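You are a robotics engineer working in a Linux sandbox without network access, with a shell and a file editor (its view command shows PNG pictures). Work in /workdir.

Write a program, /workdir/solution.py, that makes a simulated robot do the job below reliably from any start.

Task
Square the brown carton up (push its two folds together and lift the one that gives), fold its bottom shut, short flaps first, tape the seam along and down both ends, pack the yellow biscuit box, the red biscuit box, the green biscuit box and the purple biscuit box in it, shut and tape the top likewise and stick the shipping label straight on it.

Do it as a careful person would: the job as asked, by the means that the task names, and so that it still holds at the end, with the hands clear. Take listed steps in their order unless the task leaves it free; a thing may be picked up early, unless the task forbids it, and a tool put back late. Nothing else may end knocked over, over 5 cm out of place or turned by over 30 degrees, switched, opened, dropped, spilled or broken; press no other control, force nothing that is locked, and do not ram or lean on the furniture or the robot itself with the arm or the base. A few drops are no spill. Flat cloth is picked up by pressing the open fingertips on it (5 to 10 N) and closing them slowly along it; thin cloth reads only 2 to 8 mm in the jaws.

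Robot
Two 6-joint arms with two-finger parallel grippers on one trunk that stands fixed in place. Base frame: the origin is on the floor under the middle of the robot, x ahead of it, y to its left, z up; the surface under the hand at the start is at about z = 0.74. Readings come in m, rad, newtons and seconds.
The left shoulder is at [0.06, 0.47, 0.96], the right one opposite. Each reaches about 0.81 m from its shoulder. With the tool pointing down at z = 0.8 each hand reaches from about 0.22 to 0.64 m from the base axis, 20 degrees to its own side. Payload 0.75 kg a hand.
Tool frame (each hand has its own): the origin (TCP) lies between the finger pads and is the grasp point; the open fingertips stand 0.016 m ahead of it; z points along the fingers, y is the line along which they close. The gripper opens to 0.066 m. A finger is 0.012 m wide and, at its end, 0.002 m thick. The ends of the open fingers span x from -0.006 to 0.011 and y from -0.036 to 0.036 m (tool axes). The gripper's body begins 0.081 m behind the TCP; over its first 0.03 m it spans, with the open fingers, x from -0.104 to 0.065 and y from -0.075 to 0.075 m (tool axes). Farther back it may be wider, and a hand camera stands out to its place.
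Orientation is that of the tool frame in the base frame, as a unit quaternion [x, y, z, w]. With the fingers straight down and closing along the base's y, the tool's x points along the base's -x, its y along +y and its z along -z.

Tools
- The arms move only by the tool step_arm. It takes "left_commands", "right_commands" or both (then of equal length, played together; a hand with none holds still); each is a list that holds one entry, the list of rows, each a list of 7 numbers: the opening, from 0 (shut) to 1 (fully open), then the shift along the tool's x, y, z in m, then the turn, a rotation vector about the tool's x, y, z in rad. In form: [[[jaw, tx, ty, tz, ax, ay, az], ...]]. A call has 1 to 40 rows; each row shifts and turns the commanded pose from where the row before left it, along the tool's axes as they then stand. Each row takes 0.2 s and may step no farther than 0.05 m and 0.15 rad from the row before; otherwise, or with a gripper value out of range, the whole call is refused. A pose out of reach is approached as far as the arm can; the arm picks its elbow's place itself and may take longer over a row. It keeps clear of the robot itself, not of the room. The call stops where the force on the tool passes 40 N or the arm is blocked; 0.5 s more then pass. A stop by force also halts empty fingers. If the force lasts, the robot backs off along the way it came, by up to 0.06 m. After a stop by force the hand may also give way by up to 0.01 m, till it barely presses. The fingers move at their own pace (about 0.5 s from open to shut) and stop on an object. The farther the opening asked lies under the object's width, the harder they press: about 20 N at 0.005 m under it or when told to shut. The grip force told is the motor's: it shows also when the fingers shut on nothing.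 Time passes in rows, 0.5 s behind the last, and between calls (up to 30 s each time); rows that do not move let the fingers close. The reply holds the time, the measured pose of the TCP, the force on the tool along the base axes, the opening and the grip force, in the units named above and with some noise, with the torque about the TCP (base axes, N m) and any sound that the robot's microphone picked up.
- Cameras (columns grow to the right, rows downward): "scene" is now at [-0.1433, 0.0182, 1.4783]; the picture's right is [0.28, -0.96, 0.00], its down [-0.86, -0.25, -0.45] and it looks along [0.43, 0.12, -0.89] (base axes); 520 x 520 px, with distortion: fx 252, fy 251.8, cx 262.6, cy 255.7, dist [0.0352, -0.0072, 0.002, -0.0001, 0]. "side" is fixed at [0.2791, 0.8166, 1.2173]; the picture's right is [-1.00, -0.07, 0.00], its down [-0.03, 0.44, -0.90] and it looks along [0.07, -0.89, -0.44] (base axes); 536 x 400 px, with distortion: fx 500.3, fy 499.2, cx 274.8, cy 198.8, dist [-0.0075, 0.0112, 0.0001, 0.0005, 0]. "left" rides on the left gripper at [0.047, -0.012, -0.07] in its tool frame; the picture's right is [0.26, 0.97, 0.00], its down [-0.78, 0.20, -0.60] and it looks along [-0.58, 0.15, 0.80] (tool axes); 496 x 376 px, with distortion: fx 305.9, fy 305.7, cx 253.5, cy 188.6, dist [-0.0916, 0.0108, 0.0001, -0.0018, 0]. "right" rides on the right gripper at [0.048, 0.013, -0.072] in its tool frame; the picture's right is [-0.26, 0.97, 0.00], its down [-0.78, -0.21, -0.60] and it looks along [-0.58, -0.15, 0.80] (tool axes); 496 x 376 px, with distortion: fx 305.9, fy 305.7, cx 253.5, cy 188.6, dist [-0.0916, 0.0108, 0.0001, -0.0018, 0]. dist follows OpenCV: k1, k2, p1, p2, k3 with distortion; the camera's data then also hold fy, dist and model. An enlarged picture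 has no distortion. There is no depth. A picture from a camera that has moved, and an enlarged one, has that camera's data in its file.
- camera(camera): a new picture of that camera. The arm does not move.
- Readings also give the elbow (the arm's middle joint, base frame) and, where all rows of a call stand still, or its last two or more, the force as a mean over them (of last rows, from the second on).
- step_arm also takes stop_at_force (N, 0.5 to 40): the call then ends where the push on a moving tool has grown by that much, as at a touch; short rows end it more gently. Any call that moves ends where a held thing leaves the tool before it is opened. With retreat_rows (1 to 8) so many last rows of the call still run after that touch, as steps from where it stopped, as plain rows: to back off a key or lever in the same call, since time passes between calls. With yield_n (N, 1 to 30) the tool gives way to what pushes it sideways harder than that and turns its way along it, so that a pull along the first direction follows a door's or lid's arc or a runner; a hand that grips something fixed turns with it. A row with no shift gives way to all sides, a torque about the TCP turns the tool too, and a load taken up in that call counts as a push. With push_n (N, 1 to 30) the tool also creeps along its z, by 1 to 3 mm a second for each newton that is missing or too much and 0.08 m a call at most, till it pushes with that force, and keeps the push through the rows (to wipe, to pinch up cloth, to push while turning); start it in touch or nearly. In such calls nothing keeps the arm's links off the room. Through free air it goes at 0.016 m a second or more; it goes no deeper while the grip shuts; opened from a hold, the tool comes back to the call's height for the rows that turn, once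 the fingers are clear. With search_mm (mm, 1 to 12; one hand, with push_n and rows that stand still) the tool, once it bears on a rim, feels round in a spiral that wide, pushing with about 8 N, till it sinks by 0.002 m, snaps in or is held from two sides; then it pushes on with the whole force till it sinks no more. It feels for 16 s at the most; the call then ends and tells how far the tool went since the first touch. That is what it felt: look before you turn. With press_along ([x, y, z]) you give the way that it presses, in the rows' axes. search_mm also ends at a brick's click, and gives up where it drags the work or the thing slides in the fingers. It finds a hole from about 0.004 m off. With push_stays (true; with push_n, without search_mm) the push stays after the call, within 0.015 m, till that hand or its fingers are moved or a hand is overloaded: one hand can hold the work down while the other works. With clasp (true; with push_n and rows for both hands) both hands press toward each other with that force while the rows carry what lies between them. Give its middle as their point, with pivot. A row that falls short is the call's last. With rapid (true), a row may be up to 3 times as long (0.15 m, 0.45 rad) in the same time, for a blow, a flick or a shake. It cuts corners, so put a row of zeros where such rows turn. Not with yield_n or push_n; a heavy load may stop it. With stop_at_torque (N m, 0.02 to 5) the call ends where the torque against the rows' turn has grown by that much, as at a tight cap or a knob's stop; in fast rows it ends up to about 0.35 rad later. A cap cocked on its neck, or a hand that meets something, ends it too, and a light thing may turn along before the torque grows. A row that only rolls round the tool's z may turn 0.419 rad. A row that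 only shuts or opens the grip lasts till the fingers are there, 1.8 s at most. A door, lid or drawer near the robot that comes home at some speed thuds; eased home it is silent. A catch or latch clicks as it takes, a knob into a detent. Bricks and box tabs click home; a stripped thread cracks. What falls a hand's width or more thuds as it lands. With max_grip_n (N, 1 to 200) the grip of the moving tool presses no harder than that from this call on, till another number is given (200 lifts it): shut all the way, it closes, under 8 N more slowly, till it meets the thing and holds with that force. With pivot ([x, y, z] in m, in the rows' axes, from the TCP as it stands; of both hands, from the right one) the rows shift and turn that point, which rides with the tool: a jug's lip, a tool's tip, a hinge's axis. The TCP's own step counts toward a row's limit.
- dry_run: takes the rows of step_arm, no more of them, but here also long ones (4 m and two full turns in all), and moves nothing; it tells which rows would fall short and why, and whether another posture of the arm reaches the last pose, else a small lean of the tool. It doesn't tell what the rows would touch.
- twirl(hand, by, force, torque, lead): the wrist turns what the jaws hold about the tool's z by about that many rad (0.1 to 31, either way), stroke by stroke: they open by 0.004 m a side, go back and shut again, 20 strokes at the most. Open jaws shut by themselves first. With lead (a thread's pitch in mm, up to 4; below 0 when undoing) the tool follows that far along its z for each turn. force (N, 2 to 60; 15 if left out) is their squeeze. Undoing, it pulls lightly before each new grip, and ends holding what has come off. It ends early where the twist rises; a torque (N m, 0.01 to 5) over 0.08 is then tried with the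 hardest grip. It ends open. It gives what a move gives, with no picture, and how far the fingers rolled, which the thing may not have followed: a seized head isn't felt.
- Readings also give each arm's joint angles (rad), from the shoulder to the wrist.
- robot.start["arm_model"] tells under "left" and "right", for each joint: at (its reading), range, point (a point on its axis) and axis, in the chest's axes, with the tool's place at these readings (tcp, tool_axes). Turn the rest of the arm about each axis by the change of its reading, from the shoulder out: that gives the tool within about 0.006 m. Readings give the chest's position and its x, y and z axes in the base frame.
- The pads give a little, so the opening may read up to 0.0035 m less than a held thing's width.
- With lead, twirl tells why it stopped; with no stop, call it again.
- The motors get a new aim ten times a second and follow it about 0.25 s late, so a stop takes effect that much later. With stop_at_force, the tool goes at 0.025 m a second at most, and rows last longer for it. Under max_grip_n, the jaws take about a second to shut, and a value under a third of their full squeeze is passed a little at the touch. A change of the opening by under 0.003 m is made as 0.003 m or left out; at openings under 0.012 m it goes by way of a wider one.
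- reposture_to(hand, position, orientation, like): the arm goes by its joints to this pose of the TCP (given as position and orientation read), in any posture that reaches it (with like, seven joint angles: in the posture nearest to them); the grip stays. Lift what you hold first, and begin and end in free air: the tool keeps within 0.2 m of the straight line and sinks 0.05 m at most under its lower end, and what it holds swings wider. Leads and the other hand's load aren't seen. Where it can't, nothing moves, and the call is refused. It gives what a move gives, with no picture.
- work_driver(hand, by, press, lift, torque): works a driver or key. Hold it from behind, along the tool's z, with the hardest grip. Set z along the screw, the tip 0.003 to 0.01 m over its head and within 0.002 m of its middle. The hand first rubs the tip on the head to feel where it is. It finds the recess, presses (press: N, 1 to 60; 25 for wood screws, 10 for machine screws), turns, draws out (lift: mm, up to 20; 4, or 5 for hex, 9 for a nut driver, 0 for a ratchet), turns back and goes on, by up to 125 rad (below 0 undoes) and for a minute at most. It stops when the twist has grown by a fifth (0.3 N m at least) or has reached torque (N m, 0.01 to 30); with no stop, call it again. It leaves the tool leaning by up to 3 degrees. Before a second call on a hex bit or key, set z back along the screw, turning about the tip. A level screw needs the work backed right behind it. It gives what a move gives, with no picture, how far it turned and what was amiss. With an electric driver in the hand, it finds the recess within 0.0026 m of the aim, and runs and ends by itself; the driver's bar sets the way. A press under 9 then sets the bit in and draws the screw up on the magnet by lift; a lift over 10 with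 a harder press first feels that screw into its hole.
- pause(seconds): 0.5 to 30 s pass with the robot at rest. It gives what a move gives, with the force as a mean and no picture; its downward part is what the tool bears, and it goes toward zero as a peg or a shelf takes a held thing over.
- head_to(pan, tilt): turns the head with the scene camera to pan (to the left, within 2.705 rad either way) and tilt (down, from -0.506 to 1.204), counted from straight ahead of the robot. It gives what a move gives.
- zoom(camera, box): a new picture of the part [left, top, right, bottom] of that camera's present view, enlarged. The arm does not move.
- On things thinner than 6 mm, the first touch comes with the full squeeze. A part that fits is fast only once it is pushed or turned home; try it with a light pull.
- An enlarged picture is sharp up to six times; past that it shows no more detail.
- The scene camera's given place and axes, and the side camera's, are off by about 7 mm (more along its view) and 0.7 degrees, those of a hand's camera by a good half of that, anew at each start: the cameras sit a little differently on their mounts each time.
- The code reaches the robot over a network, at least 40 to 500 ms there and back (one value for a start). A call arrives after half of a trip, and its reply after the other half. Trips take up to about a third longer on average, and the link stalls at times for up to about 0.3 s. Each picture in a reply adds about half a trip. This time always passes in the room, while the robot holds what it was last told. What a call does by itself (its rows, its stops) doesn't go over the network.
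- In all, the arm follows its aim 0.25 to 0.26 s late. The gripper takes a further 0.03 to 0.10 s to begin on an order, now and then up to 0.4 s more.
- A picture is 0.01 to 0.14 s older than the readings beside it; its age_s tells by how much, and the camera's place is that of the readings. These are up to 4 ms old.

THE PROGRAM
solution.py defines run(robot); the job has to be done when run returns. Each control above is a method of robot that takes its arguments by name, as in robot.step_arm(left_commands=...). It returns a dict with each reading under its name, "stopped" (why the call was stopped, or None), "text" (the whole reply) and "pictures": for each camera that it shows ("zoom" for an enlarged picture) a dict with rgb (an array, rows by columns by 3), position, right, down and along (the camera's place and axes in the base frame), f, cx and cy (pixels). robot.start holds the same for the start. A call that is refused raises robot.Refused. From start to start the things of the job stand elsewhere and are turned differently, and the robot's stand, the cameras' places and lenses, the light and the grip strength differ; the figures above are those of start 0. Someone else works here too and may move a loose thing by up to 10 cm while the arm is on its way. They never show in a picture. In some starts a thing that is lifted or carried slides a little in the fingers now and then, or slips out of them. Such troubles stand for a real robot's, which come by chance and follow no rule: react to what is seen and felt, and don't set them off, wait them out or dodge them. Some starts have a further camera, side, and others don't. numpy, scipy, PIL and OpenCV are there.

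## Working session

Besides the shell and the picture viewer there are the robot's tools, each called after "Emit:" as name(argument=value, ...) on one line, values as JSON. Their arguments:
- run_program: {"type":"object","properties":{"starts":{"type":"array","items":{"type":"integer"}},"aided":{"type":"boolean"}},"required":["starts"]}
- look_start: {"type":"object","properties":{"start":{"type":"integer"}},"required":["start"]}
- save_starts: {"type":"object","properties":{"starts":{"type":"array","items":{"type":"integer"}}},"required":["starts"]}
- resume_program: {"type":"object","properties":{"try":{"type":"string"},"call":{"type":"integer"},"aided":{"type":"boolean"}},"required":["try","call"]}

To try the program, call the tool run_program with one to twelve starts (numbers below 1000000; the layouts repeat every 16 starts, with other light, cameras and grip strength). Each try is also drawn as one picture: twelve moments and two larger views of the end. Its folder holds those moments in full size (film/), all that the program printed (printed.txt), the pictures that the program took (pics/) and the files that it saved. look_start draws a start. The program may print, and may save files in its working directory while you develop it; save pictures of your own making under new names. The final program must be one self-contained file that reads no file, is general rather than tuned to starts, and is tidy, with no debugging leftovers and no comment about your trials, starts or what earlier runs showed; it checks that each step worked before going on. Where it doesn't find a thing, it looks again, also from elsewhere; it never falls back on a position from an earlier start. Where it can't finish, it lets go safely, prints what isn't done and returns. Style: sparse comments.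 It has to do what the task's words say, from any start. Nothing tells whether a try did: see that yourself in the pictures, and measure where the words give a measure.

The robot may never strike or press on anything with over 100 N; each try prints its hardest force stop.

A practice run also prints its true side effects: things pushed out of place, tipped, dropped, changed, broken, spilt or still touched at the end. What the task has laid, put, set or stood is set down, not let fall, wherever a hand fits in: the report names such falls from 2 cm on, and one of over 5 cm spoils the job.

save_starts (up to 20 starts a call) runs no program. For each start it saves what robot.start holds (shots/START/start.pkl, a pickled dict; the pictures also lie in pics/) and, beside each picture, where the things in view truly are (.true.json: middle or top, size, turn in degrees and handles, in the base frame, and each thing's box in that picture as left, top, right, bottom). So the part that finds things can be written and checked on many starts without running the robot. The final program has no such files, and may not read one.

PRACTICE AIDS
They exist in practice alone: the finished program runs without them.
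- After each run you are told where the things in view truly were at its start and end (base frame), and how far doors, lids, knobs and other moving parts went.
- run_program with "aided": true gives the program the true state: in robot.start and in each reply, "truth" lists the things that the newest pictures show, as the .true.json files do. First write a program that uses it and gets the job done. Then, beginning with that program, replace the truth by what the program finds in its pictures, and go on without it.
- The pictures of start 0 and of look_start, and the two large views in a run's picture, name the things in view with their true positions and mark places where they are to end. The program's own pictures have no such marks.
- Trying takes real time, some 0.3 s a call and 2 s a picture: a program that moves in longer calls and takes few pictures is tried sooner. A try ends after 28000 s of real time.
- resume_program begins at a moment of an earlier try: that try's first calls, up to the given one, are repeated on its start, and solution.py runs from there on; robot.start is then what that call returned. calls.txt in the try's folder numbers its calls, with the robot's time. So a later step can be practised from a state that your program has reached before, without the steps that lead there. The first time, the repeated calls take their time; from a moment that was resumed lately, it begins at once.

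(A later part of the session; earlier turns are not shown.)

```bash
cd /workdir && cat src/plan.py src/dev.py src/exp.py
```

```text
def apart(A, B):
    """The distance between two places of the carton, a degree counting as two millimetres."""
    return np.linalg.norm((A - B)[:2, 3]) + 0.002 * abs(wrap(yaw_of(A) - yaw_of(B)))


class Job(Moves):
    """The steps of the job; each looks first, so it can be begun again after a mishap."""

    def __init__(self, rig, sight):
        super().__init__(rig, sight)
        self.C, self.flaps, self.packed, self.needed = None, OPEN, [], []

    def prepare(self):
        """Find the things, and use them to measure the true geometry of both arms."""
        rig, sight = self.rig, self.sight
        rig.room["unknown"] = Block(flat(0.45, 0, TABLE + 0.04, 0), [0.55, 1.4, 0.08])
        self.jaws(1.0, rest=0)
        self.rig.park()
        sight.align_head()
        self.survey()
        del rig.room["unknown"]
        before, middle, shots = dict(sight.seen), at(self.C, [0.09, -0.05, 0.01]), {}
        for hand, s in SIGNS:
            shots[hand] = [sight.shoot(hand, q) for q in sight.lookouts(hand, middle + 0.04 * s * Y)]
            self.rig.park(hand)
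        self.survey()
        things = [b for name, parts in sight.seen.items() for a, b in zip(before[name], parts) if apart(a.T, b.T) < 0.01]
        for hand, arm in rig.arms.items():
            sight.align_hand(hand, shots[hand], things, middle)
            arm.goal = pose_for(hand, arm.q)

    def survey(self):
        self.G = self.sight.gun()
        self.sight.label()
        for name in BISCUITS:
            self.sight.biscuit(name)
        self.C, _ = self.sight.unsquared(self.C)
        self.sight.surroundings()

    def look(self, C=None, flaps=None):
        self.C, self.flaps = self.sight.standing(self.C if C is None else C, self.flaps if flaps is None else flaps)
        return self.C

    def watch(self):
        """Look for the boxes again that are no longer where they were."""
        for name in BISCUITS:
            try:
                self.sight.confirm(name, 0.012)
            except (Failed, KeyError):
                with suppress(Failed):
                    self.sight.biscuit(name)

    def recover(self):
        """After a mishap: stop pushing, put down what is still held and take the hands away."""
        rig = self.rig
        with suppress(Failed):
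            rig.move(push=dict.fromkeys(HANDS, 0 * Z), rest=2)
        for hand in HANDS:
            if rig.opening(hand) < 0.012 or rig.arms[hand].jaw > 0:
                rig.load[hand] = []
        for hand in sorted(HANDS, key=lambda h: bool(rig.load[h])):
            with suppress(Failed):
                if not rig.load[hand]:
                    rig.go(hand, jaw=max(0.4, rig.arms[hand].jaw), rest=2)
                    rig.go(hand, shifted(rig.goal(hand), 0.02 * Z - 0.05 * rig.goal(hand)[:3, 2]), speed=0.08)
                else:
                    rig.go(hand, shifted(rig.goal(hand), 0.05 * Z), speed=0.08)
            with suppress(Failed):
                if rig.load[hand] and rig.load[hand][0].colour:
                    self.put_down(hand, self.taken_at)
                elif rig.load[hand]:
                    self.put_gun_back()
                rig.park(hand)

    def around(self, *but):
        return [block for name, block in self.rig.room.items() if name not in but]

    def make_room(self, *work):
        """Think the work through, and set aside the boxes that stand in its way."""
        for _ in BISCUITS:
            trial = self.trial(self.rig.floor)
            for step in work:
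                step(trial)
            self.needed = self.needed + trial.rig.swept
            if not trial.rig.in_the_way:
                return
            for name in sorted(trial.rig.in_the_way):
                self.set_aside(name, trial.rig.room["carton"])

    def set_aside(self, name, carton):
        """Move a box to the nearest free place from which it can be packed into carton."""
        box, others, needed = self.sight.biscuit(name), self.around(name), np.vstack(self.needed)
        ways, fixed = list(islice(grips(box, others, FETCHING), 6)), self.around(*BISCUITS)
        places = ranked(lambda x, y, yaw: np.hypot(x - box.T[0, 3], y - box.T[1, 3]) + 0.001 * abs(yaw),
                        steps(0.24, 0.6, 0.01), steps(-0.3, 0.36, 0.01), (0, -30, 30, -60, 60, 90))
        for x, y, yaw in places:
            there = Block(flat(x, y, box.T[2, 3], yaw), 2 * box.half, name)
            if gap(there.points(), others, False) > 0.01 and there.gap(needed) > 0.012 and any(grips(there, fixed + [carton], PACKING[:24])):
                for (hand, grip), end in product(ways, (0, 180)):
                    T = there.T @ frame(turn(Z, end)) @ inv(hold(grip))
                    if has_room(hand, T, others):
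                        self.note("aside", name, hand, x, y, yaw)
                        self.pick(name, hand, grip)
                        self.put_down(hand, T)
                        self.sight.last[name][:3] = x, y, yaw
                        self.rig.park(hand)
                        self.sight.biscuit(name)
                        return
        raise Failed(f"there is no free place for the {name} box")

    def square_up(self):
        def open_up(job, F):
            job.rig.fits(part(F, [0, -WIDE * cos(angle), 0.005], [0.227, 0.191 + 0.134 * cos(angle), 0.01]))
            usual = np.clip(F[1, 3] + 0.1, 0.02, 0.12)
            ways = ranked(lambda travel, hand: abs(travel - usual) + abs(hand[0]) + 0.002 * hand[1],
                          (0.03, 0.06, 0.09, 0.12), ((0, 0), (-0.025, 0), (-0.025, 15), (-0.025, 28)))
            job.C = job.perform(Job.square, [(F, angle, travel, *hand) for travel, hand in ways])

        def bring(job, goal):
            job.perform(Job.drag, [(F, goal, x, bulge) for bulge in (0, 0.015, 0.03, -0.015) for x in (0, 0.03, 0.06, 0.09) if at(F, [x, -WIDE, 0])[0] > 0.26])
            job.rig.park()

        def rehearse(job, goal):
            open_up(job, goal)
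            if apart(goal, F) > 0.01:
                bring(job, goal)
            job.bottom_up()

        F, angle = self.sight.unsquared(self.C)
        if angle < 10:
            goals = [flat(x, F[1, 3] + dy, TABLE, yaw) for x, dy, yaw in product((0.335, 0.32, 0.35, 0.308), steps(-0.06, 0.09, 0.01), (0, -6))]
            goals.sort(key=lambda T: apart(T, F) + 2 * abs(T[0, 3] - 0.335) + 0.004 * abs(yaw_of(T)))
            goal, = self.choose(rehearse, [(T,) for T in [F] * bool(abs(yaw_of(F)) < 9 and 0.3 < F[0, 3] < 0.36) + goals])
            for _ in range(3):
                if apart(goal, F) > 0.01:
                    bring(self, goal)
                    F, angle = self.sight.unsquared(goal)
        self.C = F
        if angle < 74:
            open_up(self, F)
            self.C, angle = self.sight.unsquared(self.C, 85)
        if angle < 74:
            raise Failed("the carton did not stay open")

    def stand_up(self, bottom, places, then):
        """Stand the lying carton at the first place that leaves room for what follows."""
        def stand(job, C, pitch):
            job.stand(lying_frame(F, angle), C, pitch)
            then(job, C)

        F, angle = self.sight.lying(self.C, 85, bottom)
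        self.perform(stand, [(C, pitch) for C in places for pitch in (41, 35)])

    def bottom_up(self):
        def let_go(job, C):
            job.let_go_stood(C, *HANDS)
            job.rig.park()
            job.look(C, OPEN)

        self.stand_up(OPEN, [flat(x, y, UPSIDE_DOWN, 0) for x, y in ranked(lambda x, y: abs(x - 0.305) + abs(y + 0.025), (0.29, 0.305, 0.32), steps(-0.085, 0.02, 0.015))], let_go)

    def fold(self):
        """Fold the upper flaps, short ones first, and leave the carton where it can be taped."""
        def fold_long(job, D):
            middles = [D] + [flat(x, y, C[2, 3], yaw) for x, y, yaw in ranked(
                lambda x, y, yaw: abs(y - D[1, 3]) - 0.002 * yaw, (0.35,), steps(-0.1, 0.1, 0.025), (20, 5))]
            job.perform(Job.long_flaps, [(C, max(0, -job.flaps[0]), middle, D) for middle in middles])
            job.rig.park()
            job.look(D, (45, 85, 45, 85))

        def rehearse(job, D):
            job.C = D
            job.tape()
            fold_long(job, D)

        for _ in range(3):
            if min(self.flaps[1::2]) > 76:
                break
            self.short_flaps(self.look())
            self.rig.park()
            self.look(flaps=(self.flaps[0], 85, self.flaps[2], 85))
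        else:
            raise Failed("the short flaps spring back")
        C = self.C
        usual = 0.37 if C[2, 3] < UPSIDE_DOWN else 0.32
        places = ranked(lambda x, y, yaw: abs(x - usual) + abs(y + 0.03) + 0.002 * abs(yaw - 30),
                        usual + steps(-0.012, 0.024, 0.012), steps(-0.075, 0.015, 0.015), (30, 24, 36))
        fold_long(self, *self.choose(rehearse, [(flat(x, y, C[2, 3], yaw),) for x, y, yaw in places[:30]]))
        if min(self.flaps[::2]) < 28:
            raise Failed("the long flaps did not fold")

    def tape(self):
        def press_and_tack(job, pitch, yaw):
            job.press_shut(C, pitch, yaw)
            job.look(flaps=SHUT)
            job.take_gun(G)
            job.tack(job.C)

        def pin_and_strip(job, pitch, yaw):
            job.hold_aside(job.C, pitch, yaw)
            job.strip(job.look())

        C, G = self.look(), self.sight.gun()
        self.G = self.G if np.linalg.norm(at(G, ROLL) - at(self.G, ROLL)) < 0.04 else G
        self.perform(press_and_tack, ranked(lambda pitch, yaw: abs(pitch - 32) + 0.5 * abs(yaw), (35, 28, 42, 23), (0, 8, -8, 15, -15, 25, -25)))
        self.perform(pin_and_strip, [(pitch, yaw) for pitch in (36, 30, 42) for yaw in (70, 55, 85)])
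        self.put_gun_back()
        self.lift_off("left")
        self.rig.park()
        self.look()
        if min(self.flaps[::2]) < 80:
            raise Failed("the tape does not hold the flaps")

    def put_gun_back(self):
        middle = at(self.G, [0.093, 0, 0])
        self.perform(Job.return_gun, [(motion(middle, -0.015, 0, 0, 0, 0, yaw) @ self.G,) for yaw in (0, -5, -10, 5, -15)])

    def tip_over(self):
        def tip(job, D, pitch):
            job.slide(C, D)
            job.rig.park()
            job.C = job.lay_down(job.look(D), 0.335, pitch)
            job.rig.park()

        def rehearse(job, D, pitch):
            tip(job, D, pitch)
            job.top_up()

        C = self.look()
        places = ranked(lambda x, y, yaw, pitch: abs(x - 0.335) + abs(y + 0.01) + 0.004 * abs(yaw) + 0.01 * pitch,
                        (0.335, 0.32), steps(-0.13, 0.11, 0.02), (0, -8, 8), (6, 10))
        tip(self, *self.choose(rehearse, [(flat(x, y, C[2, 3], yaw), pitch) for x, y, yaw, pitch in places]))
        self.sight.lying(self.C, 90, SHUT)

    def top_up(self):
        def flare(job, C):
            job.let_go_stood(C, "right")
            job.flare(job.look(C, OPEN))
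            job.let_go_stood(job.C, "left")
            job.rig.park()
            job.look(flaps=(-40, 0, 0, 0))
            job.rig.in_the_way |= {name for name in BISCUITS if not any(grips(job.rig.room[name], job.around(*BISCUITS), FETCHING))}

        self.stand_up(SHUT, [flat(x, y, RIGHT_WAY_UP, 0) for x, y in ranked(lambda x, y: abs(x - 0.275) + abs(y + 0.015), (0.275, 0.29), steps(-0.06, 0.03, 0.015))], flare)

    def pack(self):
        def awkwardness(way):
            return np.abs(np.abs(way[2][:3, 2]) - [sin(18), 0, cos(18)]).sum()

        self.needed = [np.zeros((1, 3))]
        while len(self.packed) < len(BISCUITS):
            C, (ys, floor) = self.look(), SLOTS[len(self.packed)]
            boxes = {name: self.sight.biscuit(name) for name in BISCUITS if name not in self.packed}
            ways = [(name, *way) for name, box in boxes.items() for way in islice(grips(box, self.around(name), PACKING), 1)]
            if not ways:
                self.set_aside(max(boxes, key=lambda name: any(grips(boxes[name], self.around(name), FETCHING))), self.rig.room["carton"])
                continue
            name, hand, grip = min(ways, key=awkwardness)
            self.note("packing", name, hand, np.round(grip[:3, 2], 2))
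            self.pick(name, hand, grip)
            self.perform(Job.put_in, [(hand, C, ys, floor, lean) for lean in (18, 22, 14)])
            self.packed = self.packed + [name]
            self.rig.park(hand)

    def stick_label(self):
        def stick(job, goal, pitch, yaw):
            job.peel(L, pitch, yaw)
            job.lay_label(goal, pitch, yaw)

        C, L = self.look(), self.sight.label()
        ways = ranked(lambda x, pitch, yaw: 100 * x + abs(pitch - 30) + abs(yaw), (-0.033, 0.033), (30, 24, 36, 42), steps(-60, 30, 15))
        self.perform(stick, [(C @ flat(x, 0, 0.003, -90), pitch, yaw) for x, pitch, yaw in ways])
        self.rig.park()


SLOTS = (((0.053,), 0.0065), ((-0.016, 0.02, 0.007), 0.0065), ((-0.054,), 0.0065), ((0.003,), 0.038))
WORK = {"finding the things": Job.prepare, "squaring the carton": Job.square_up, "standing it bottom up": Job.bottom_up, "folding the bottom": Job.fold,
        "taping the bottom": Job.tape, "tipping it over": Job.tip_over, "standing it top up": Job.top_up, "packing the boxes": Job.pack,
        "folding the top": Job.fold, "taping the top": Job.tape, "sticking the label on": Job.stick_label}


def run(robot):
    rig = Rig(robot)
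    carry_out(Job(rig, Sight(rig)), 0)


def carry_out(job, first):
    names, work = list(WORK), list(WORK.values())
    packing = work.index(Job.pack)
    for n in range(first, len(work)):
        for attempt in range(4):
            job.note("step", n, attempt)
            try:
                if 0 < n < packing:
                    job.watch()
                    job.make_room(*work[n:packing if n == 1 else n + 1])
                work[n](job)
                break
            except (Failed, job.rig.robot.Refused) as trouble:
                why = str(trouble)
                job.note("trouble", trouble)
                job.recover()
        else:
            print(f"Stopped because {why}. Not done: {', '.join(names[n:])}.")
            return
    print("Done.")


import json, pickle, os, sys, types, traceback, time
np.set_printoptions(precision=4, suppress=True, linewidth=220)
_LOG = open("log.txt", "w")
TRUTH, CALLS, OPT = {}, [0], {"watch": False}
def log(*a):
    print(*a, file=_LOG, flush=True)
def fmt(c):
    if isinstance(c, np.ndarray) and c.shape == (4, 4): return '(%.3f %.3f %.0f)' % tuple(place_of(c))
    if isinstance(c, (tuple, list, np.ndarray)): return '[' + ' '.join(map(fmt, c)) + ']'
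    return '%.3g' % c if isinstance(c, (float, np.floating)) else str(c)
def mm(v): return '[' + ' '.join('%.0f' % (1000 * x) for x in v) + ']'
class Counter:
    def __init__(self, robot):
        self._r, self.start, self.Refused = robot, robot.start, robot.Refused
    def __getattr__(self, k):
        f = getattr(self._r, k)
        def call(**kw):
            CALLS[0] += 1
            r = f(**kw)
            if k in ("zoom", "camera") and "truth" in r:
                TRUTH.clear(); TRUTH.update({t["name"].replace("brown carton ", "").replace(" biscuit box", ""): t for t in r["truth"]})
            hs = " ".join(l for l in r["text"].split("\n") if l.startswith("heard"))
            if r.get("stopped"): log(f"!! {CALLS[0]} {k}", r["stopped"][:100], hs)
            elif hs: log(f"   {CALLS[0]}", hs[:100])
            if k == "step_arm":
                extra = [l for l in r["text"].split("\n") if l.strip() and not l.startswith(("time_s", "left_", "right_", "chest", "head", "left joints", "right joints", "truth", "heard", "stop"))]
                if extra: log(f"?? {CALLS[0]}", str(extra)[:250])
            return r
        return call
def true_box():
    t = TRUTH
    th = [t[k]["now"] if k != "back wall" else 180 - t[k]["now"] for k in ("right wall", "left wall", "back wall") if k in t]
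    th = th[0] if th else 90.0
    c, s = cos(th), sin(th)
    o = np.array([-0.067 * c, 0.067 * s, 0])
    loc = {"left wall": (0.1 - 0.134 * c, 0.134 * s, 0), "right wall": (-0.1, 0, 0), "back wall": (-0.1 - 0.134 * c, 0.134 * s, 0)}
    for e, sg in (("bottom", -1), ("top", 1)):
        loc.update({f"front {e} flap": (0, -0.0015, sg * 0.0455), f"back {e} flap": (-0.134 * c, 0.134 * s + 0.0015, sg * 0.0455),
                    f"left {e} flap": (0.1015 - 0.067 * c, 0.067 * s, sg * 0.042), f"right {e} flap": (-0.1015 - 0.067 * c, 0.067 * s, sg * 0.042)})
    A, B = [], []
    for k, p in loc.items():
        if k in t: A.append(np.array(p) - o); B.append(t[k]["pivot"])
        if k in t and k.endswith("wall"): A.append(np.array(p) - o - 0.06 * Z); B.append(t[k]["pivot"] + 0.06 * np.array(t[k]["axis"]))
    if "brown carton" in t: A.append(np.array([0, -0.0015, 0]) - o); B.append(t["brown carton"]["centre"])
    A, B = np.array(A), np.array(B); assert len(A) >= 3
    R = Rot.align_vectors(B - B.mean(0), A - A.mean(0))[0].as_matrix()
    return frame(R, B.mean(0) - R @ A.mean(0)), th
def true_carton():
    try: K, th = true_box()
    except Exception: return "?"
    p = at(K, [0.067 * cos(th), -0.067 * sin(th), 0]) if abs(K[2, 2]) < 0.5 else K[:3, 3]
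    fl = " ".join(f"{k[0]}{k.split()[1][0]}{v['now']:.0f}" for k, v in sorted(TRUTH.items(), key=lambda kv: kv[0].split()[1:] + [kv[0]]) if k.endswith("flap") and abs(v["now"]) > 3)
    fl = fl.replace("bb90 ", "").replace("fb90 ", "").replace("lb90 ", "").replace("rb90", "")
    tilt = min(np.degrees(np.arccos(min(1, abs(K[2, k])))) for k in (1, 2))
    return f"{p[0]:.3f} {p[1]:.3f} {wrap(yaw_of(K) - 90, 180):.0f} th{th:.0f}" + (f" tilt{tilt:.0f} z{K[2, 3]:.3f}" if tilt > 2 else "") + " " + fl
def true_gun(rig):
    g = TRUTH["red tape gun"]; h = np.array(g["handles"][0]); d = np.array(g["centre"]) - h
    return frame(Rot.align_vectors([unit(d), rig.pose("right")[:3, 1]], [unit([0.093, 0.017, 0]), Y], weights=[100, 1])[0].as_matrix(), h)
_fit, LAST = fit, []
def fit(views, model, guess, doubt, screens=()):
    x, share = _fit(views, model, guess, doubt, screens); LAST.append((views[0], model(*x), screens, share)); del LAST[:-40]
    return x, share
def overlay(name, v, parts, screens):
    im = np.clip(v.rgb * 130, 0, 255).astype(np.uint8).copy()
    for u, w in v.outline(parts, screens)[2]: cv2.circle(im, (int(round(u)), int(round(w))), 1, (0, 255, 255), -1)
    cv2.imwrite(f"v{CALLS[0]:04d}_{name.replace(' ', '_')}.jpg", im[..., ::-1])
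def sight_note(self, name, *w):
    if name in HANDS: return (w[0] < 7 or w[1] > 0.9) and log("  align", name, *map(fmt, w[:3]))
    if name == "tape":
        im = np.clip(w[0].rgb * 150, 0, 255).astype(np.uint8).copy()
        for u, v in w[0].project(w[1]): cv2.circle(im, (int(round(u)), int(round(v))), 1, (0, 255, 255), -1)
        cv2.imwrite(f"v{CALLS[0]:04d}_tape.jpg", im[..., ::-1])
        return log(f"  {CALLS[0]} tape", *(["%.2f" % v for v in w[2]] if w[2].max() > 0.7 else ["ok %.2f" % w[2].max()]))
    x, share, t = w[0], w[1], ""
    for v, parts, screens, s in LAST[::-1]:
        if s == share: overlay(name, v, parts, screens); break
    if name.startswith("confirm"):
        if (share > 0.45 and np.hypot(*x[:2]) < 0.0055) or w[2] <= 25: return
    elif name == "carton": t = true_carton()
    elif name in TRUTH:
        b = TRUTH[name]; e = x[:2] - b["centre"][:2]; a = wrap(x[2] - b["yaw"], 180); t = f"err {mm(e)} {a:.0f}"
        if np.linalg.norm(e) < 0.003 and abs(a) < 4 and share > 0.6: return
    elif name == "gun" and "red tape gun" in TRUTH:
        g = TRUTH["red tape gun"]; t = f"err {mm(x[:2] - at(flat(*g['handles'][0], g['yaw']), ROLL)[:2])} {x[2] - g['yaw']:.0f}"
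    elif name in ("feeder", "label") and "shipping label" in TRUTH:
        b = TRUTH["shipping label"]; t = f"true {b['centre']} {b['yaw']} {b['tilt']}"
    elif name == "held":
        if "red tape gun" not in TRUTH: return
        G = true_gun(self.rig); E = LAST[-1][1][3].T[:3, 3]; H = inv(self.rig.pose("right")) @ G
        return log(f"  {CALLS[0]} held {share:.2f} err", mm(E - at(G, ROLLER)), "psi", round(np.degrees(np.arctan2(H[0, 0], H[2, 0]))))
    log(f"  {CALLS[0]} see {name}", fmt(x), f"{share:.2f}", *w[2:], t)
Sight.note = sight_note
def job_note(self, tag, *w):
    rig = self.rig
    if isinstance(rig, Rehearsal): return
    if tag == "step":
        log(f"## step {w[0]} {list(WORK)[w[0]]} try {w[1]} call {CALLS[0]} t={rig.reply['time_s']:.0f} real={time.time() - T0:.0f}")
        if not w[1]: checkpoint(self, w[0])
        if w[0] >= OPT.get("stop", 99) or w[1] >= OPT.get("tries", 9): raise SystemError("stop")
    elif tag == "trouble":
        log("!! TROUBLE", CALLS[0], str(w[0])[:110], [f.name for f in traceback.extract_tb(w[0].__traceback__)[1:] if f.name not in ("play", "move", "go", "both", "perform")])
        peek(self, "trouble")
    elif w or tag.startswith("rated"):
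        if not tag.endswith("1.00") or "rehearse" in tag: log("  " + tag, *map(fmt, w))
    else:
        out = [f"  {CALLS[0]} {tag}: lag"] + [mm(rig.lag(h)) for h in HANDS] + ["o", *[round(1000 * rig.opening(h), 1) for h in HANDS]]
        if OPT["watch"]:
            peek(self, tag); out += [true_carton()]
            if "red tape gun" in TRUTH and TRUTH["red tape gun"]["centre"][2] > 0.78:
                D = inv(self.C) @ true_gun(rig); out += ["roller", mm(at(D, ROLLER)), "lean", round(np.degrees(np.arctan2(-D[1, 0], -D[2, 0])))]
            log(*out)
Moves.note = job_note
def peek(job, tag, size=0.26):
    if "scene" not in job.sight.grey: return
    v = job.sight.zoom(np.array([0.36, -0.04, 0.86]), size)
    cv2.imwrite(f"v{CALLS[0]:04d}_{''.join(c for c in tag if c.isalpha())[:10]}.jpg", np.clip(v.rgb * 130, 0, 255).astype(np.uint8)[..., ::-1])
def as_module():
    m = types.ModuleType(Rig.__module__); m.__dict__.update(globals()); sys.modules[Rig.__module__] = m
def checkpoint(job, n):
    robot = job.rig.robot; job.rig.robot = job.sight.robot = None
    pickle.dump((CALLS[0], n, job, dict(FAULTS)), open(f"cp{n}.pkl", "wb")); job.rig.robot = job.sight.robot = robot
T0 = time.time()
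def run(robot):
    import warnings; warnings.simplefilter('ignore')
    as_module(); OPT.update(OPTIONS); robot = Counter(robot)
    try:
        if OPT.get("cp"):
            CALLS[0], n, job, faults = pickle.load(open("/workdir/runs/" + OPT["cp"], "rb")); FAULTS.update(faults); job.rig.robot = job.sight.robot = robot
        else:
            rig = Rig(robot); job, n = Job(rig, Sight(rig)), 0
        OPT.get("main", carry_out)(job, n)
        peek(job, "end", 0.15); log("## end", CALLS[0], true_carton(), f"real={time.time() - T0:.0f}")
    except Exception as e:
        log("!! CRASH", repr(e), [(f.name, f.lineno) for f in traceback.extract_tb(e.__traceback__)[1:]])
def look_tape(job, n):
    log(job.sight.untaped(job.look()))
```

```bash
cd /workdir && cat src/sight.py
```

```text
LABEL_TOP, GUN_HEIGHT = TABLE + 0.075, TABLE + 0.029
LABEL = (0.09, 0.06, 0.0004)
ROLL = np.array([0.1295, 0.0273, 0])
PINCH = np.array([0.002, 0, 0.011])
GUN_PIECES = ("gun handle", "gun roll", "gun nose")
OPEN, SHUT = (0, 0, 0, 0), (90, 90, 90, 90)
PLATE = [Block(frame(None, [-0.0317, 0, 0.828]), [0.4176, 1.206, 0.01], "dark"),
         Block(frame(None, [-0.2064, 0, 0.836]), [0.0848, 0.0848, 0.006], "white", True)]
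STANDS = [Block(frame(None, [-0.01, y, 0.88]), [0.2, 0.2, 0.09]) for y in (-0.52, 0.52)] + [Block(frame(None, [-0.2, 0, 1]), [0.04, 0.04, 0.33])]
FINGERTIPS = [b for s in (1, -1) for b in (
    Block(frame(None, [0.004, s * 0.0338, TIP - 0.002]), [0.01, 0.0015, 0.004], "dark"),
    part(frame(aim([0.337, -s * 0.087, 1], Y), [-0.001, s * 0.033, TIP]), [0.002, s * 0.0005, -0.016], [0.004, 0.001, 0.028], "dark"),
    part(frame(aim([-0.243, -s * 0.36, 1], Y), [0.009, s * 0.0345, TIP]), [-0.002, -s * 0.0005, -0.016], [0.004, 0.001, 0.028], "dark"))]


def lying_frame(F, angle):
    """The carton's middle when it lies on a long wall whose middle is F."""
    return F @ frame(np.column_stack([Y, Z, X]), [0, -WIDE * cos(angle), 0.003 + WIDE * sin(angle)])


def lying_parts(x, y, yaw, angle, bottom=OPEN):
    """The lying carton; its bottom, once shut, faces away from the robot."""
    return carton_parts(lying_frame(flat(x, y, TABLE, yaw), angle), angle, OPEN, bottom)


def standing_parts(C, angle=90, flaps=OPEN):
    """The carton under C, the middle of its upper creases; flaps go far, right, near, left."""
    below = OPEN if C[2, 3] > TABLE + WALL + FLAP / 2 else SHUT
    return carton_parts(C @ frame(turn(Z, 90), [0, 0, -WALL / 2]), angle, below, flaps)


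def gun_parts(G):
    return [part(G, [0.001, 0, 0], [0.12, 0.022, 0.026], "red"), part(G, ROLL, [0.1075, 0.1075, 0.0487], "tape", True),
            part(G, ROLL, [0.072, 0.072, 0.051], "red", True), part(G, ROLLER, [0.024, 0.024, 0.05], "dark", True),
            part(G, [0.145, -0.012, -0.0275], [0.2, 0.07, 0.003])]


def gun_blocks(G):
    return [part(G, [0.01, 0, 0], [0.14, 0.024, 0.03]), part(G, ROLL, [0.108, 0.108, 0.058], drum=True), part(G, [0.19, -0.015, 0], [0.114, 0.062, 0.058])]


def feeder_parts(x, y, yaw):
    L = flat(x, y, LABEL_TOP, yaw)
    return [Block(L, LABEL, "white"), part(L, [0.038, 0, -0.038], [0.118, 0.118, 0.074], "dark")]


def board_parts(x, y, yaw):
    return [part(flat(x, y, TABLE, yaw) @ frame(turn(Y, 17)), [0.002, 0, 0.154], [0.004, 0.412, 0.308], "white")]


def table_grey(rgb):
    c = rgb.reshape(-1, 3) + 1.0
    return np.median(c[(np.abs(np.log(c / c[:, 1:2])).max(1) < 0.22) & (c[:, 1] > 70)], 0)


def plane(z):
    return np.stack(np.meshgrid(np.arange(0.1, 0.8, 0.004), np.arange(-0.6, 0.6, 0.004), z, indexing="ij"), -1)[:, :, 0]


class Sight:
    """Finds things by laying models of them on the pictures, and keeps the rig's room up to date."""

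    def __init__(self, rig):
        self.rig, self.robot = rig, rig.robot
        self.fix, self.grey, self.mount, self.seen, self.last = np.eye(4), {}, {}, {}, {}
        self.rated = {h: inv(rig.told(h)) @ View(self.robot.start["pictures"][h]).T for h in HANDS}

    def zoom(self, P, size):
        """The scene camera's enlarged view of everything within size of P."""
        whole = View(self.whole, self.fix)
        half = min(size * whole.K[0, 0] / at(inv(whole.T), P)[2], len(whole.rgb) / 2)
        corner = np.clip(whole.project(P) - half, 0, len(whole.rgb) - 2 * half)
        box = [int(v) for v in (*corner, *corner + int(2 * half))]
        return View(self.robot.zoom(camera="scene", box=box)["pictures"]["zoom"], self.fix, self.grey["scene"])

    def overview(self):
        return self.zoom([0.42, -0.03, TABLE], 0.5)

    def screens(self, *but):
        """What may hide a thing: the robot and the other things."""
        arms = [b for h in HANDS for b in carried(self.rig.pose(h), HAND) + [forearm(h, self.rig.joints(h))]]
        return [DECK, PLATE[0], *arms, *(b for name, parts in self.seen.items() if name not in but for b in parts)]

    def align_head(self):
        """Correct the scene camera's place by the robot's own base plate."""
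        self.fix = np.eye(4)
        self.robot.head_to(pan=0.0, tilt=1.0)
        self.whole = self.robot.camera(camera="scene")["pictures"]["scene"]
        whole = View(self.whole)
        self.grey["scene"] = table_grey(128 * whole.sample(whole.project(plane(TABLE)[35:125, 75:225])))
        views = [self.zoom(P, 0.22) for P in ([0.1, 0.45, 0.833], [0.1, -0.45, 0.833], [-0.22, 0.13, 0.833], [-0.22, -0.13, 0.833])]
        x, share = fit(views + [self.overview(), View(self.whole, grey=self.grey["scene"])], lambda *p: carried(motion(whole.eye, *p), PLATE), [0] * 6, [0.007] * 3 + [0.7] * 3, STANDS)
        if share > 0.5:
            self.fix = inv(whole.T) @ inv(motion(whole.eye, *x)) @ whole.T

    def unhidden(self, view, P, *but):
        """Which of the points no known thing hides."""
        screens = [Block(b.T, 2 * b.half + 0.008, drum=b.drum) for b in self.screens(*but)]
        depth = view.cast(screens, view.project(P).reshape(-1, 2))[1].reshape(P.shape[:-1])
        return depth > at(inv(view.T), P)[..., 2]

    def spots(self, name, view, colours, z, size, yaws=(0,), count=3):
        """Where a patch of these colours and this size may lie at height z, as x, y and yaw, likeliest first."""
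        P = plane(z)
        rgb = view.sample(view.project(P))
        like = cv2.morphologyEx(np.max([likeness(rgb, c) for c in colours], 0), cv2.MORPH_CLOSE, np.ones((3, 3)))
        like = (like - 0.4) * self.unhidden(view, P, name)
        around = np.stack(np.meshgrid(*[np.arange(-55, 56) * 0.004] * 2, indexing="ij"), -1)
        outside = [(np.abs(around @ turn(Z, yaw)[:2, :2]) - np.divide(size, 2)).max(2) for yaw in yaws]
        score = np.array([cv2.filter2D(like, -1, (d < 0) * 2.0 - (d < 0.016)) for d in outside])
        found = []
        for _ in range(count):
            k, i, j = np.unravel_index(score.argmax(), score.shape)
            found.append((*P[i, j, :2], yaws[k]))
            score[:, np.linalg.norm(P - P[i, j], axis=2) < 0.05] = -np.inf
        return found

    def find(self, name, model, guess, doubt, size, elsewhere, good=0.55):
        """The parameters of a thing's model: near guess, else near the guesses that elsewhere makes of other views."""
        def middle(x):
            return np.mean([b.T[:3, 3] for b in model(*x)], 0)

        def search(view, guesses):
            return max((fit([view], model, x, doubt, screens) for x in guesses), key=lambda r: r[1])

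        def sightings():
            if known:
                yield search(self.zoom(middle(guess), size), known)
            view = self.overview()
            x, _ = search(view, elsewhere(view))
            yield search(self.zoom(middle(x), size), [x])
            for view in self.peer(middle(guess) if known else np.array([0.42, 0, TABLE])):
                yield search(view, known + elsewhere(view))

        screens, known, best = self.screens(name), [] if guess is None else [guess], (None, 0.0)
        for x, share in sightings():
            self.note(name, x, share)
            best = max(best, (x, share), key=lambda r: r[1])
            if share >= good:
                break
        if best[1] < 0.7 * good:
            raise Failed(f"the {name} was not found")
        self.seen[name], self.last[name] = model(*best[0]), best[0]
        return best[0]

    def glance(self, hand, P, toward=-Z, within=40):
        """A view of P through an idle hand's camera, if it can get there."""
        for q in self.lookouts(hand, P, 1, toward, within):
            shot = self.shoot(hand, q)
            self.rig.park(hand)
            yield self.hand_view(hand, shot)

    def peer(self, P):
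        for hand in sorted(self.mount, key=lambda h: np.linalg.norm(P - SHOULDER[h])):
            if self.rig.parked(hand) and not self.rig.load[hand]:
                yield from self.glance(hand, P)

    def confirm(self, name, within=0.006):
        """Fail if a thing is plainly no longer where it was seen."""
        parts, screens = self.seen[name], self.screens(name)
        middle = np.mean([b.T[:3, 3] for b in parts], 0)
        view = self.zoom(middle, 0.11 if name in BISCUITS else 0.22)
        x, share = fit([view], lambda x, y, yaw: carried(motion(middle, x, y, 0, 0, 0, yaw), parts), [0] * 3, [0.005, 0.005, 3], screens)
        colours = view.outline(parts, screens)[4]
        self.note("confirm " + name, x, share, (colours[:, 0] != colours[:, 1]).sum())
        if (colours[:, 0] != colours[:, 1]).sum() > 25 and (share < 0.3 or np.hypot(*x[:2]) > within):
            raise Failed(f"the {name} has been moved")

    def note(self, *what):
        pass

    def carton(self, model, guess, doubt, z, elsewhere=None):
        def around(_):
            return [[guess[0] + dx, guess[1] + dy, guess[2] + yaw, *guess[3:]]
                    for dx in np.linspace(-0.08, 0.08, 5) for dy in np.linspace(-0.08, 0.08, 5) for yaw in (-12, 0, 12)]

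        x = self.find("carton", model, guess, doubt, 0.22, elsewhere or around)
        T = flat(*x[:2], z, x[2])
        P = at(inv(T), np.vstack([b.points() for b in self.seen["carton"]]))
        self.rig.room["carton"] = part(T, (P.min(0) + P.max(0)) / 2, np.ptp(P, axis=0))
        return T, x[3:]

    def unsquared(self, F, angle=None):
        """The lying carton, flat or opened by any angle."""
        def elsewhere(view):
            places = self.spots("carton", view, ["card"], TABLE + 0.008, (0.227, 0.334), range(-60, 61, 4), 2)
            opened = [] if F is None else [(F[0, 3], F[1, 3] + dy, yaw_of(F), a) for dy in steps(-0.12, 0.06, 0.03) for a in (20, 40, 60, 80)]
            return [(x - WIDE * sin(yaw), y + WIDE * cos(yaw), yaw, 2) for x, y, yaw in places] + opened

        guess = None if F is None else [*place_of(F), angle or 2]
        F, (angle,) = self.carton(lying_parts, guess, (0.01, 0.01, 3, 8 if angle else 3), TABLE, elsewhere)
        return F, 2.0 if angle < 3.5 else angle

    def lying(self, F, angle, bottom=OPEN, doubt=10):
        """The lying carton: the middle of its lower wall, and the angle of its end walls."""
        F, (angle,) = self.carton(lambda *p: lying_parts(*p, bottom), [*place_of(F), angle], (0.012, 0.012, 4, doubt), TABLE)
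        return F, angle

    def standing(self, C, flaps, doubt=8):
        """The standing carton: the middle of its upper creases, and how far its upper flaps are folded."""
        C, x = self.carton(lambda x, y, yaw, angle, *flaps: standing_parts(flat(x, y, C[2, 3], yaw), angle, flaps),
                           [*place_of(C), 90, *flaps], [0.012, 0.012, 4, 2] + [doubt] * 4, C[2, 3])
        return C, x[1:]

    def biscuit(self, name):
        """A biscuit box on the table as a block, whichever face it rests on."""
        def model(x, y, yaw, face):
            size = BOX[[[0, 1, 2], [0, 2, 1], [1, 2, 0]][round(face)]]
            return [Block(flat(x, y, TABLE + size[2] / 2, yaw), size, name)]

        def elsewhere(view):
            places = self.spots(name, view, [name], TABLE + 0.02, (0.085, 0.055), range(0, 180, 15), 2)
            return [(x, y, yaw + more, face) for x, y, yaw in places for more in (0, -30, 30, 90) for face in range(3)]

        self.find(name, model, self.last.get(name), (0.008, 0.008, 12, 0.001), 0.11, elsewhere)
        self.rig.room[name] = self.seen[name][0]
        return self.seen[name][0]

    def gun(self):
        def lying(x, y, yaw):
            return flat(x, y, GUN_HEIGHT, yaw) @ frame(None, -ROLL)

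        def elsewhere(view):
            places = self.spots("gun", view, ["tape", "red"], GUN_HEIGHT + 0.01, (0.1, 0.1), count=2)
            return [(x, y, yaw) for x, y, _ in places for yaw in range(-60, 61, 20)]

        G = lying(*self.find("gun", lambda *p: gun_parts(lying(*p)), self.last.get("gun"), (0.01, 0.01, 8), 0.2, elsewhere))
        self.rig.room.update(zip(GUN_PIECES, gun_blocks(G)))
        return G

    def held_gun(self, grip):
        """The tool's pose in the frame of the gun that it holds, starting from the last such pose."""
        tool = self.rig.pose("right")

        def gun(swing, pry, twist, x, y, z):
            return tool @ motion(PINCH, 0, 0, 0, 0, swing, 0) @ motion(PINCH, 0, 0, 0, pry, 0, twist) @ inv(grip) @ frame(None, [x, y, z])

        view = self.zoom(at(tool @ inv(grip), [0.11, 0, 0]), 0.2)
        screens = [b for b in self.screens("gun") if not np.allclose(b.T, tool @ HAND[0].T)]
        x, share = fit([view], lambda *p: gun_parts(gun(*p)), [0] * 6, [8, 3, 3, 0.005, 0.0015, 0.0015], screens)
        self.note("held", x, share)
        return inv(gun(*x)) @ tool if share > 0.3 else grip

    def untaped(self, C):
        """Which of the seam and its two ends show bare card; tape is much less blue."""
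        def bare(view, line):
            rgb = view.sample(view.project(at(C, np.array(line)[:, None] + np.outer([-0.014, -0.007, 0.007, 0.014, -0.05, -0.04, 0.04, 0.05], X))))
            lane, beside = np.median((rgb[..., 2] / (rgb[..., 0] + 0.01)).reshape(-1, 2, 4), 2).T
            self.note("tape", view, at(C, line), lane / beside)
            return (lane > 0.8 * beside).any()

        gaps = ["seam"] * int(bare(self.zoom(C[:3, 3], 0.14), [[0, y, 0.003] for y in steps(-0.09, 0.09, 0.01)]))
        for hand, s in SIGNS:
            wall = [[0, s * (LONG + 0.003), z] for z in steps(-0.03, -0.01, 0.005)]
            gaps += [f"{hand} end" for view in self.glance(hand, at(C, wall[0]), unit(-s * C[:3, 1] - 0.6 * Z), 22) if bare(view, wall)]
        return gaps

    def label(self):
        def elsewhere(view):
            return self.spots("feeder", view, ["white"], LABEL_TOP, LABEL[:2], range(-45, 46, 5), 4)

        self.find("feeder", feeder_parts, self.last.get("feeder"), (0.006, 0.006, 5), 0.12, elsewhere)
        self.rig.room.update(zip(("label", "feeder"), self.seen["feeder"]))
        return self.rig.room["label"].T

    def loose_label(self, L, doubt):
        """The label's middle near L, keeping its height and slope."""
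        def shift(*p):
            return motion(L[:3, 3], *p[:2], 0, 0, 0, p[2]) @ L

        return shift(*self.find("label", lambda *p: [Block(shift(*p), LABEL, "white")], [0, 0, 0], doubt, 0.11, lambda _: [[0, 0, 0]], 0.35))

    def surroundings(self):
        """Enter the instruction board and the things of other jobs in the room."""
        def elsewhere(_):
            return [(x, y, 0) for x in (0.61, 0.67) for y in np.linspace(-0.25, 0.15, 5)]

        self.find("board", board_parts, None, (0.02, 0.03, 3), 0.3, elsewhere, 0.3)
        self.rig.room["board"] = part(self.seen["board"][0].T, [0.01, 0, 0], [0.024, 0.42, 0.31])
        view, P = self.overview(), plane(TABLE)
        coloured = (np.ptp(view.sample(view.project(P)), axis=2) > 0.2) & self.unhidden(view, P)
        other = cv2.erode(coloured.astype(np.uint8), np.ones((3, 3))) > 0
        edge = P[other & (P[..., 1] > 0.1) & (P[..., 0] < 0.55), 1].min(initial=0.6) - 0.006
        self.rig.room["low things"] = Block(flat(0.38, edge + 0.3, TABLE + 0.015, 0), [0.4, 0.6, 0.03])
        self.rig.room["tall things"] = Block(flat(0.5, edge + 0.5, TABLE + 0.07, 0), [0.6, 0.6, 0.14])

    def shoot(self, hand, q):
        self.rig.travel(hand, q)
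        self.rig.go(hand, self.rig.goal(hand), rest=2)
        return self.rig.joints(hand), self.robot.camera(camera=hand)["pictures"][hand]

    def hand_view(self, hand, shot, faults=None):
        q, pic = shot
        fix = inv(pose_for(hand, q, FAULTLESS) @ self.rated[hand]) @ pose_for(hand, q, faults) @ self.mount[hand]
        return View(pic, fix, self.grey[hand])

    def lookouts(self, hand, target, count=12, toward=-Z, within=66):
        """Varied postures in free air from which the hand's camera sees target, looking roughly in one direction."""
        rng, ray, found = np.random.default_rng(1), self.rated[hand][:3, :3] @ unit([0, -0.25, 1]), []
        for R in Rot.random(20000, rng).as_matrix():
            if R @ ray @ toward > cos(within) and (R[2, 0] < -0.5 or (count - len(found)) % 2):
                T = frame(R, target - R @ (rng.uniform(0.24, 0.36) * ray + self.rated[hand][:3, 3]))
                P = hand_points(T, 1)
                found += [q for q in postures(hand, T) if slack(q) > 0.2 and abs(q[4]) > 0.3 and abs(q[3]) < 1.9 and P[:, 2].min() > LABEL_TOP + 0.03
                          and gap(np.vstack([P, forearm(hand, q).points()]), self.rig.room.values()) > 0.04][:1]
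                if len(found) == count:
                    break
        while found:
            yield found.pop(int(np.argmin([np.abs(q - self.rig.arms[hand].q).max() for q in found])))

    def align_hand(self, hand, shots, things, middle):
        """Work out the arm's true geometry from its camera's pictures of its fingertips and of known things."""
        self.grey[hand] = table_grey(np.array([pic["rgb"][::4, ::4] for _, pic in shots]))
        fingers = View(dict(shots[0][1], rgb=np.median([pic["rgb"] for _, pic in shots], 0)), grey=self.grey[hand])
        tool = fingers.T @ inv(self.rated[hand])
        shift, _ = max((fit([fingers], lambda *p: carried(tool @ frame(None, p), FINGERTIPS), depth * self.rated[hand][:3, 2], [0.004] * 3)
                        for depth in (-0.016, -0.008, 0, 0.008, 0.016)), key=lambda r: r[1])
        doubt = np.r_[[0.003] * 3, [0.45] * 3, np.radians([1, 1, 1, 2, 2, 2]), [0.002] * 3, [0.3] * 3]

        def geometry(p):
            p = p * doubt
            return (motion(SHOULDER[hand], *p[:6]), p[6:12], frame(None, p[12:15])), motion(TIP * Z, *-shift, *p[15:]) @ self.rated[hand]

        def misfit(p):
            faults, mount = geometry(p)
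            errors = [tool @ pose_for(hand, q, faults) @ mount @ inv(camera) for q, tool, camera in sightings]
            return np.r_[np.ravel([((at(E, middle) - middle) / 0.0012, rotvec(E[:3, :3]) / 0.005) for E in errors]), p]

        p = np.zeros(len(doubt))
        for spread in (1.0, 0.4):
            faults, self.mount[hand] = geometry(p)
            sightings = []
            for q, pic in shots:
                view = self.hand_view(hand, (q, pic), faults)
                T = view.T @ inv(self.mount[hand])
                screens = [DECK] + [part(T, [0.003, s * 0.045, -0.025], [0.03, 0.024, 0.08]) for s in (1, -1)]
                x, share = fit([view], lambda *m: carried(inv(motion(T[:3, 3], *m)), things), [0] * 6, spread * np.repeat([0.008, 2.5], 3), screens)
                if share > 0.6:
                    sightings.append((q, T @ inv(pose_for(hand, q, faults)), motion(T[:3, 3], *x) @ view.T))
            result = least_squares(misfit, p, loss="soft_l1", f_scale=2)
            p = result.x
            self.note(hand, len(sightings), np.std(result.fun[:-len(p)]), 1000 * shift, p)
        FAULTS[hand], self.mount[hand] = geometry(p)
        return len(sightings) >= 5


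class Foresight(Sight):
    """Sees what is expected."""

    def __init__(self, rig, sight):
        self.rig, self.seen, self.last = rig, dict(sight.seen), copy.deepcopy(sight.last)

    def find(self, name, model, guess, *how):
        self.seen[name] = model(*guess)
        return np.array(guess)

    def held_gun(self, grip):
        return grip

    def untaped(self, C):
        return []

    def confirm(self, name, within=0):
        pass
```

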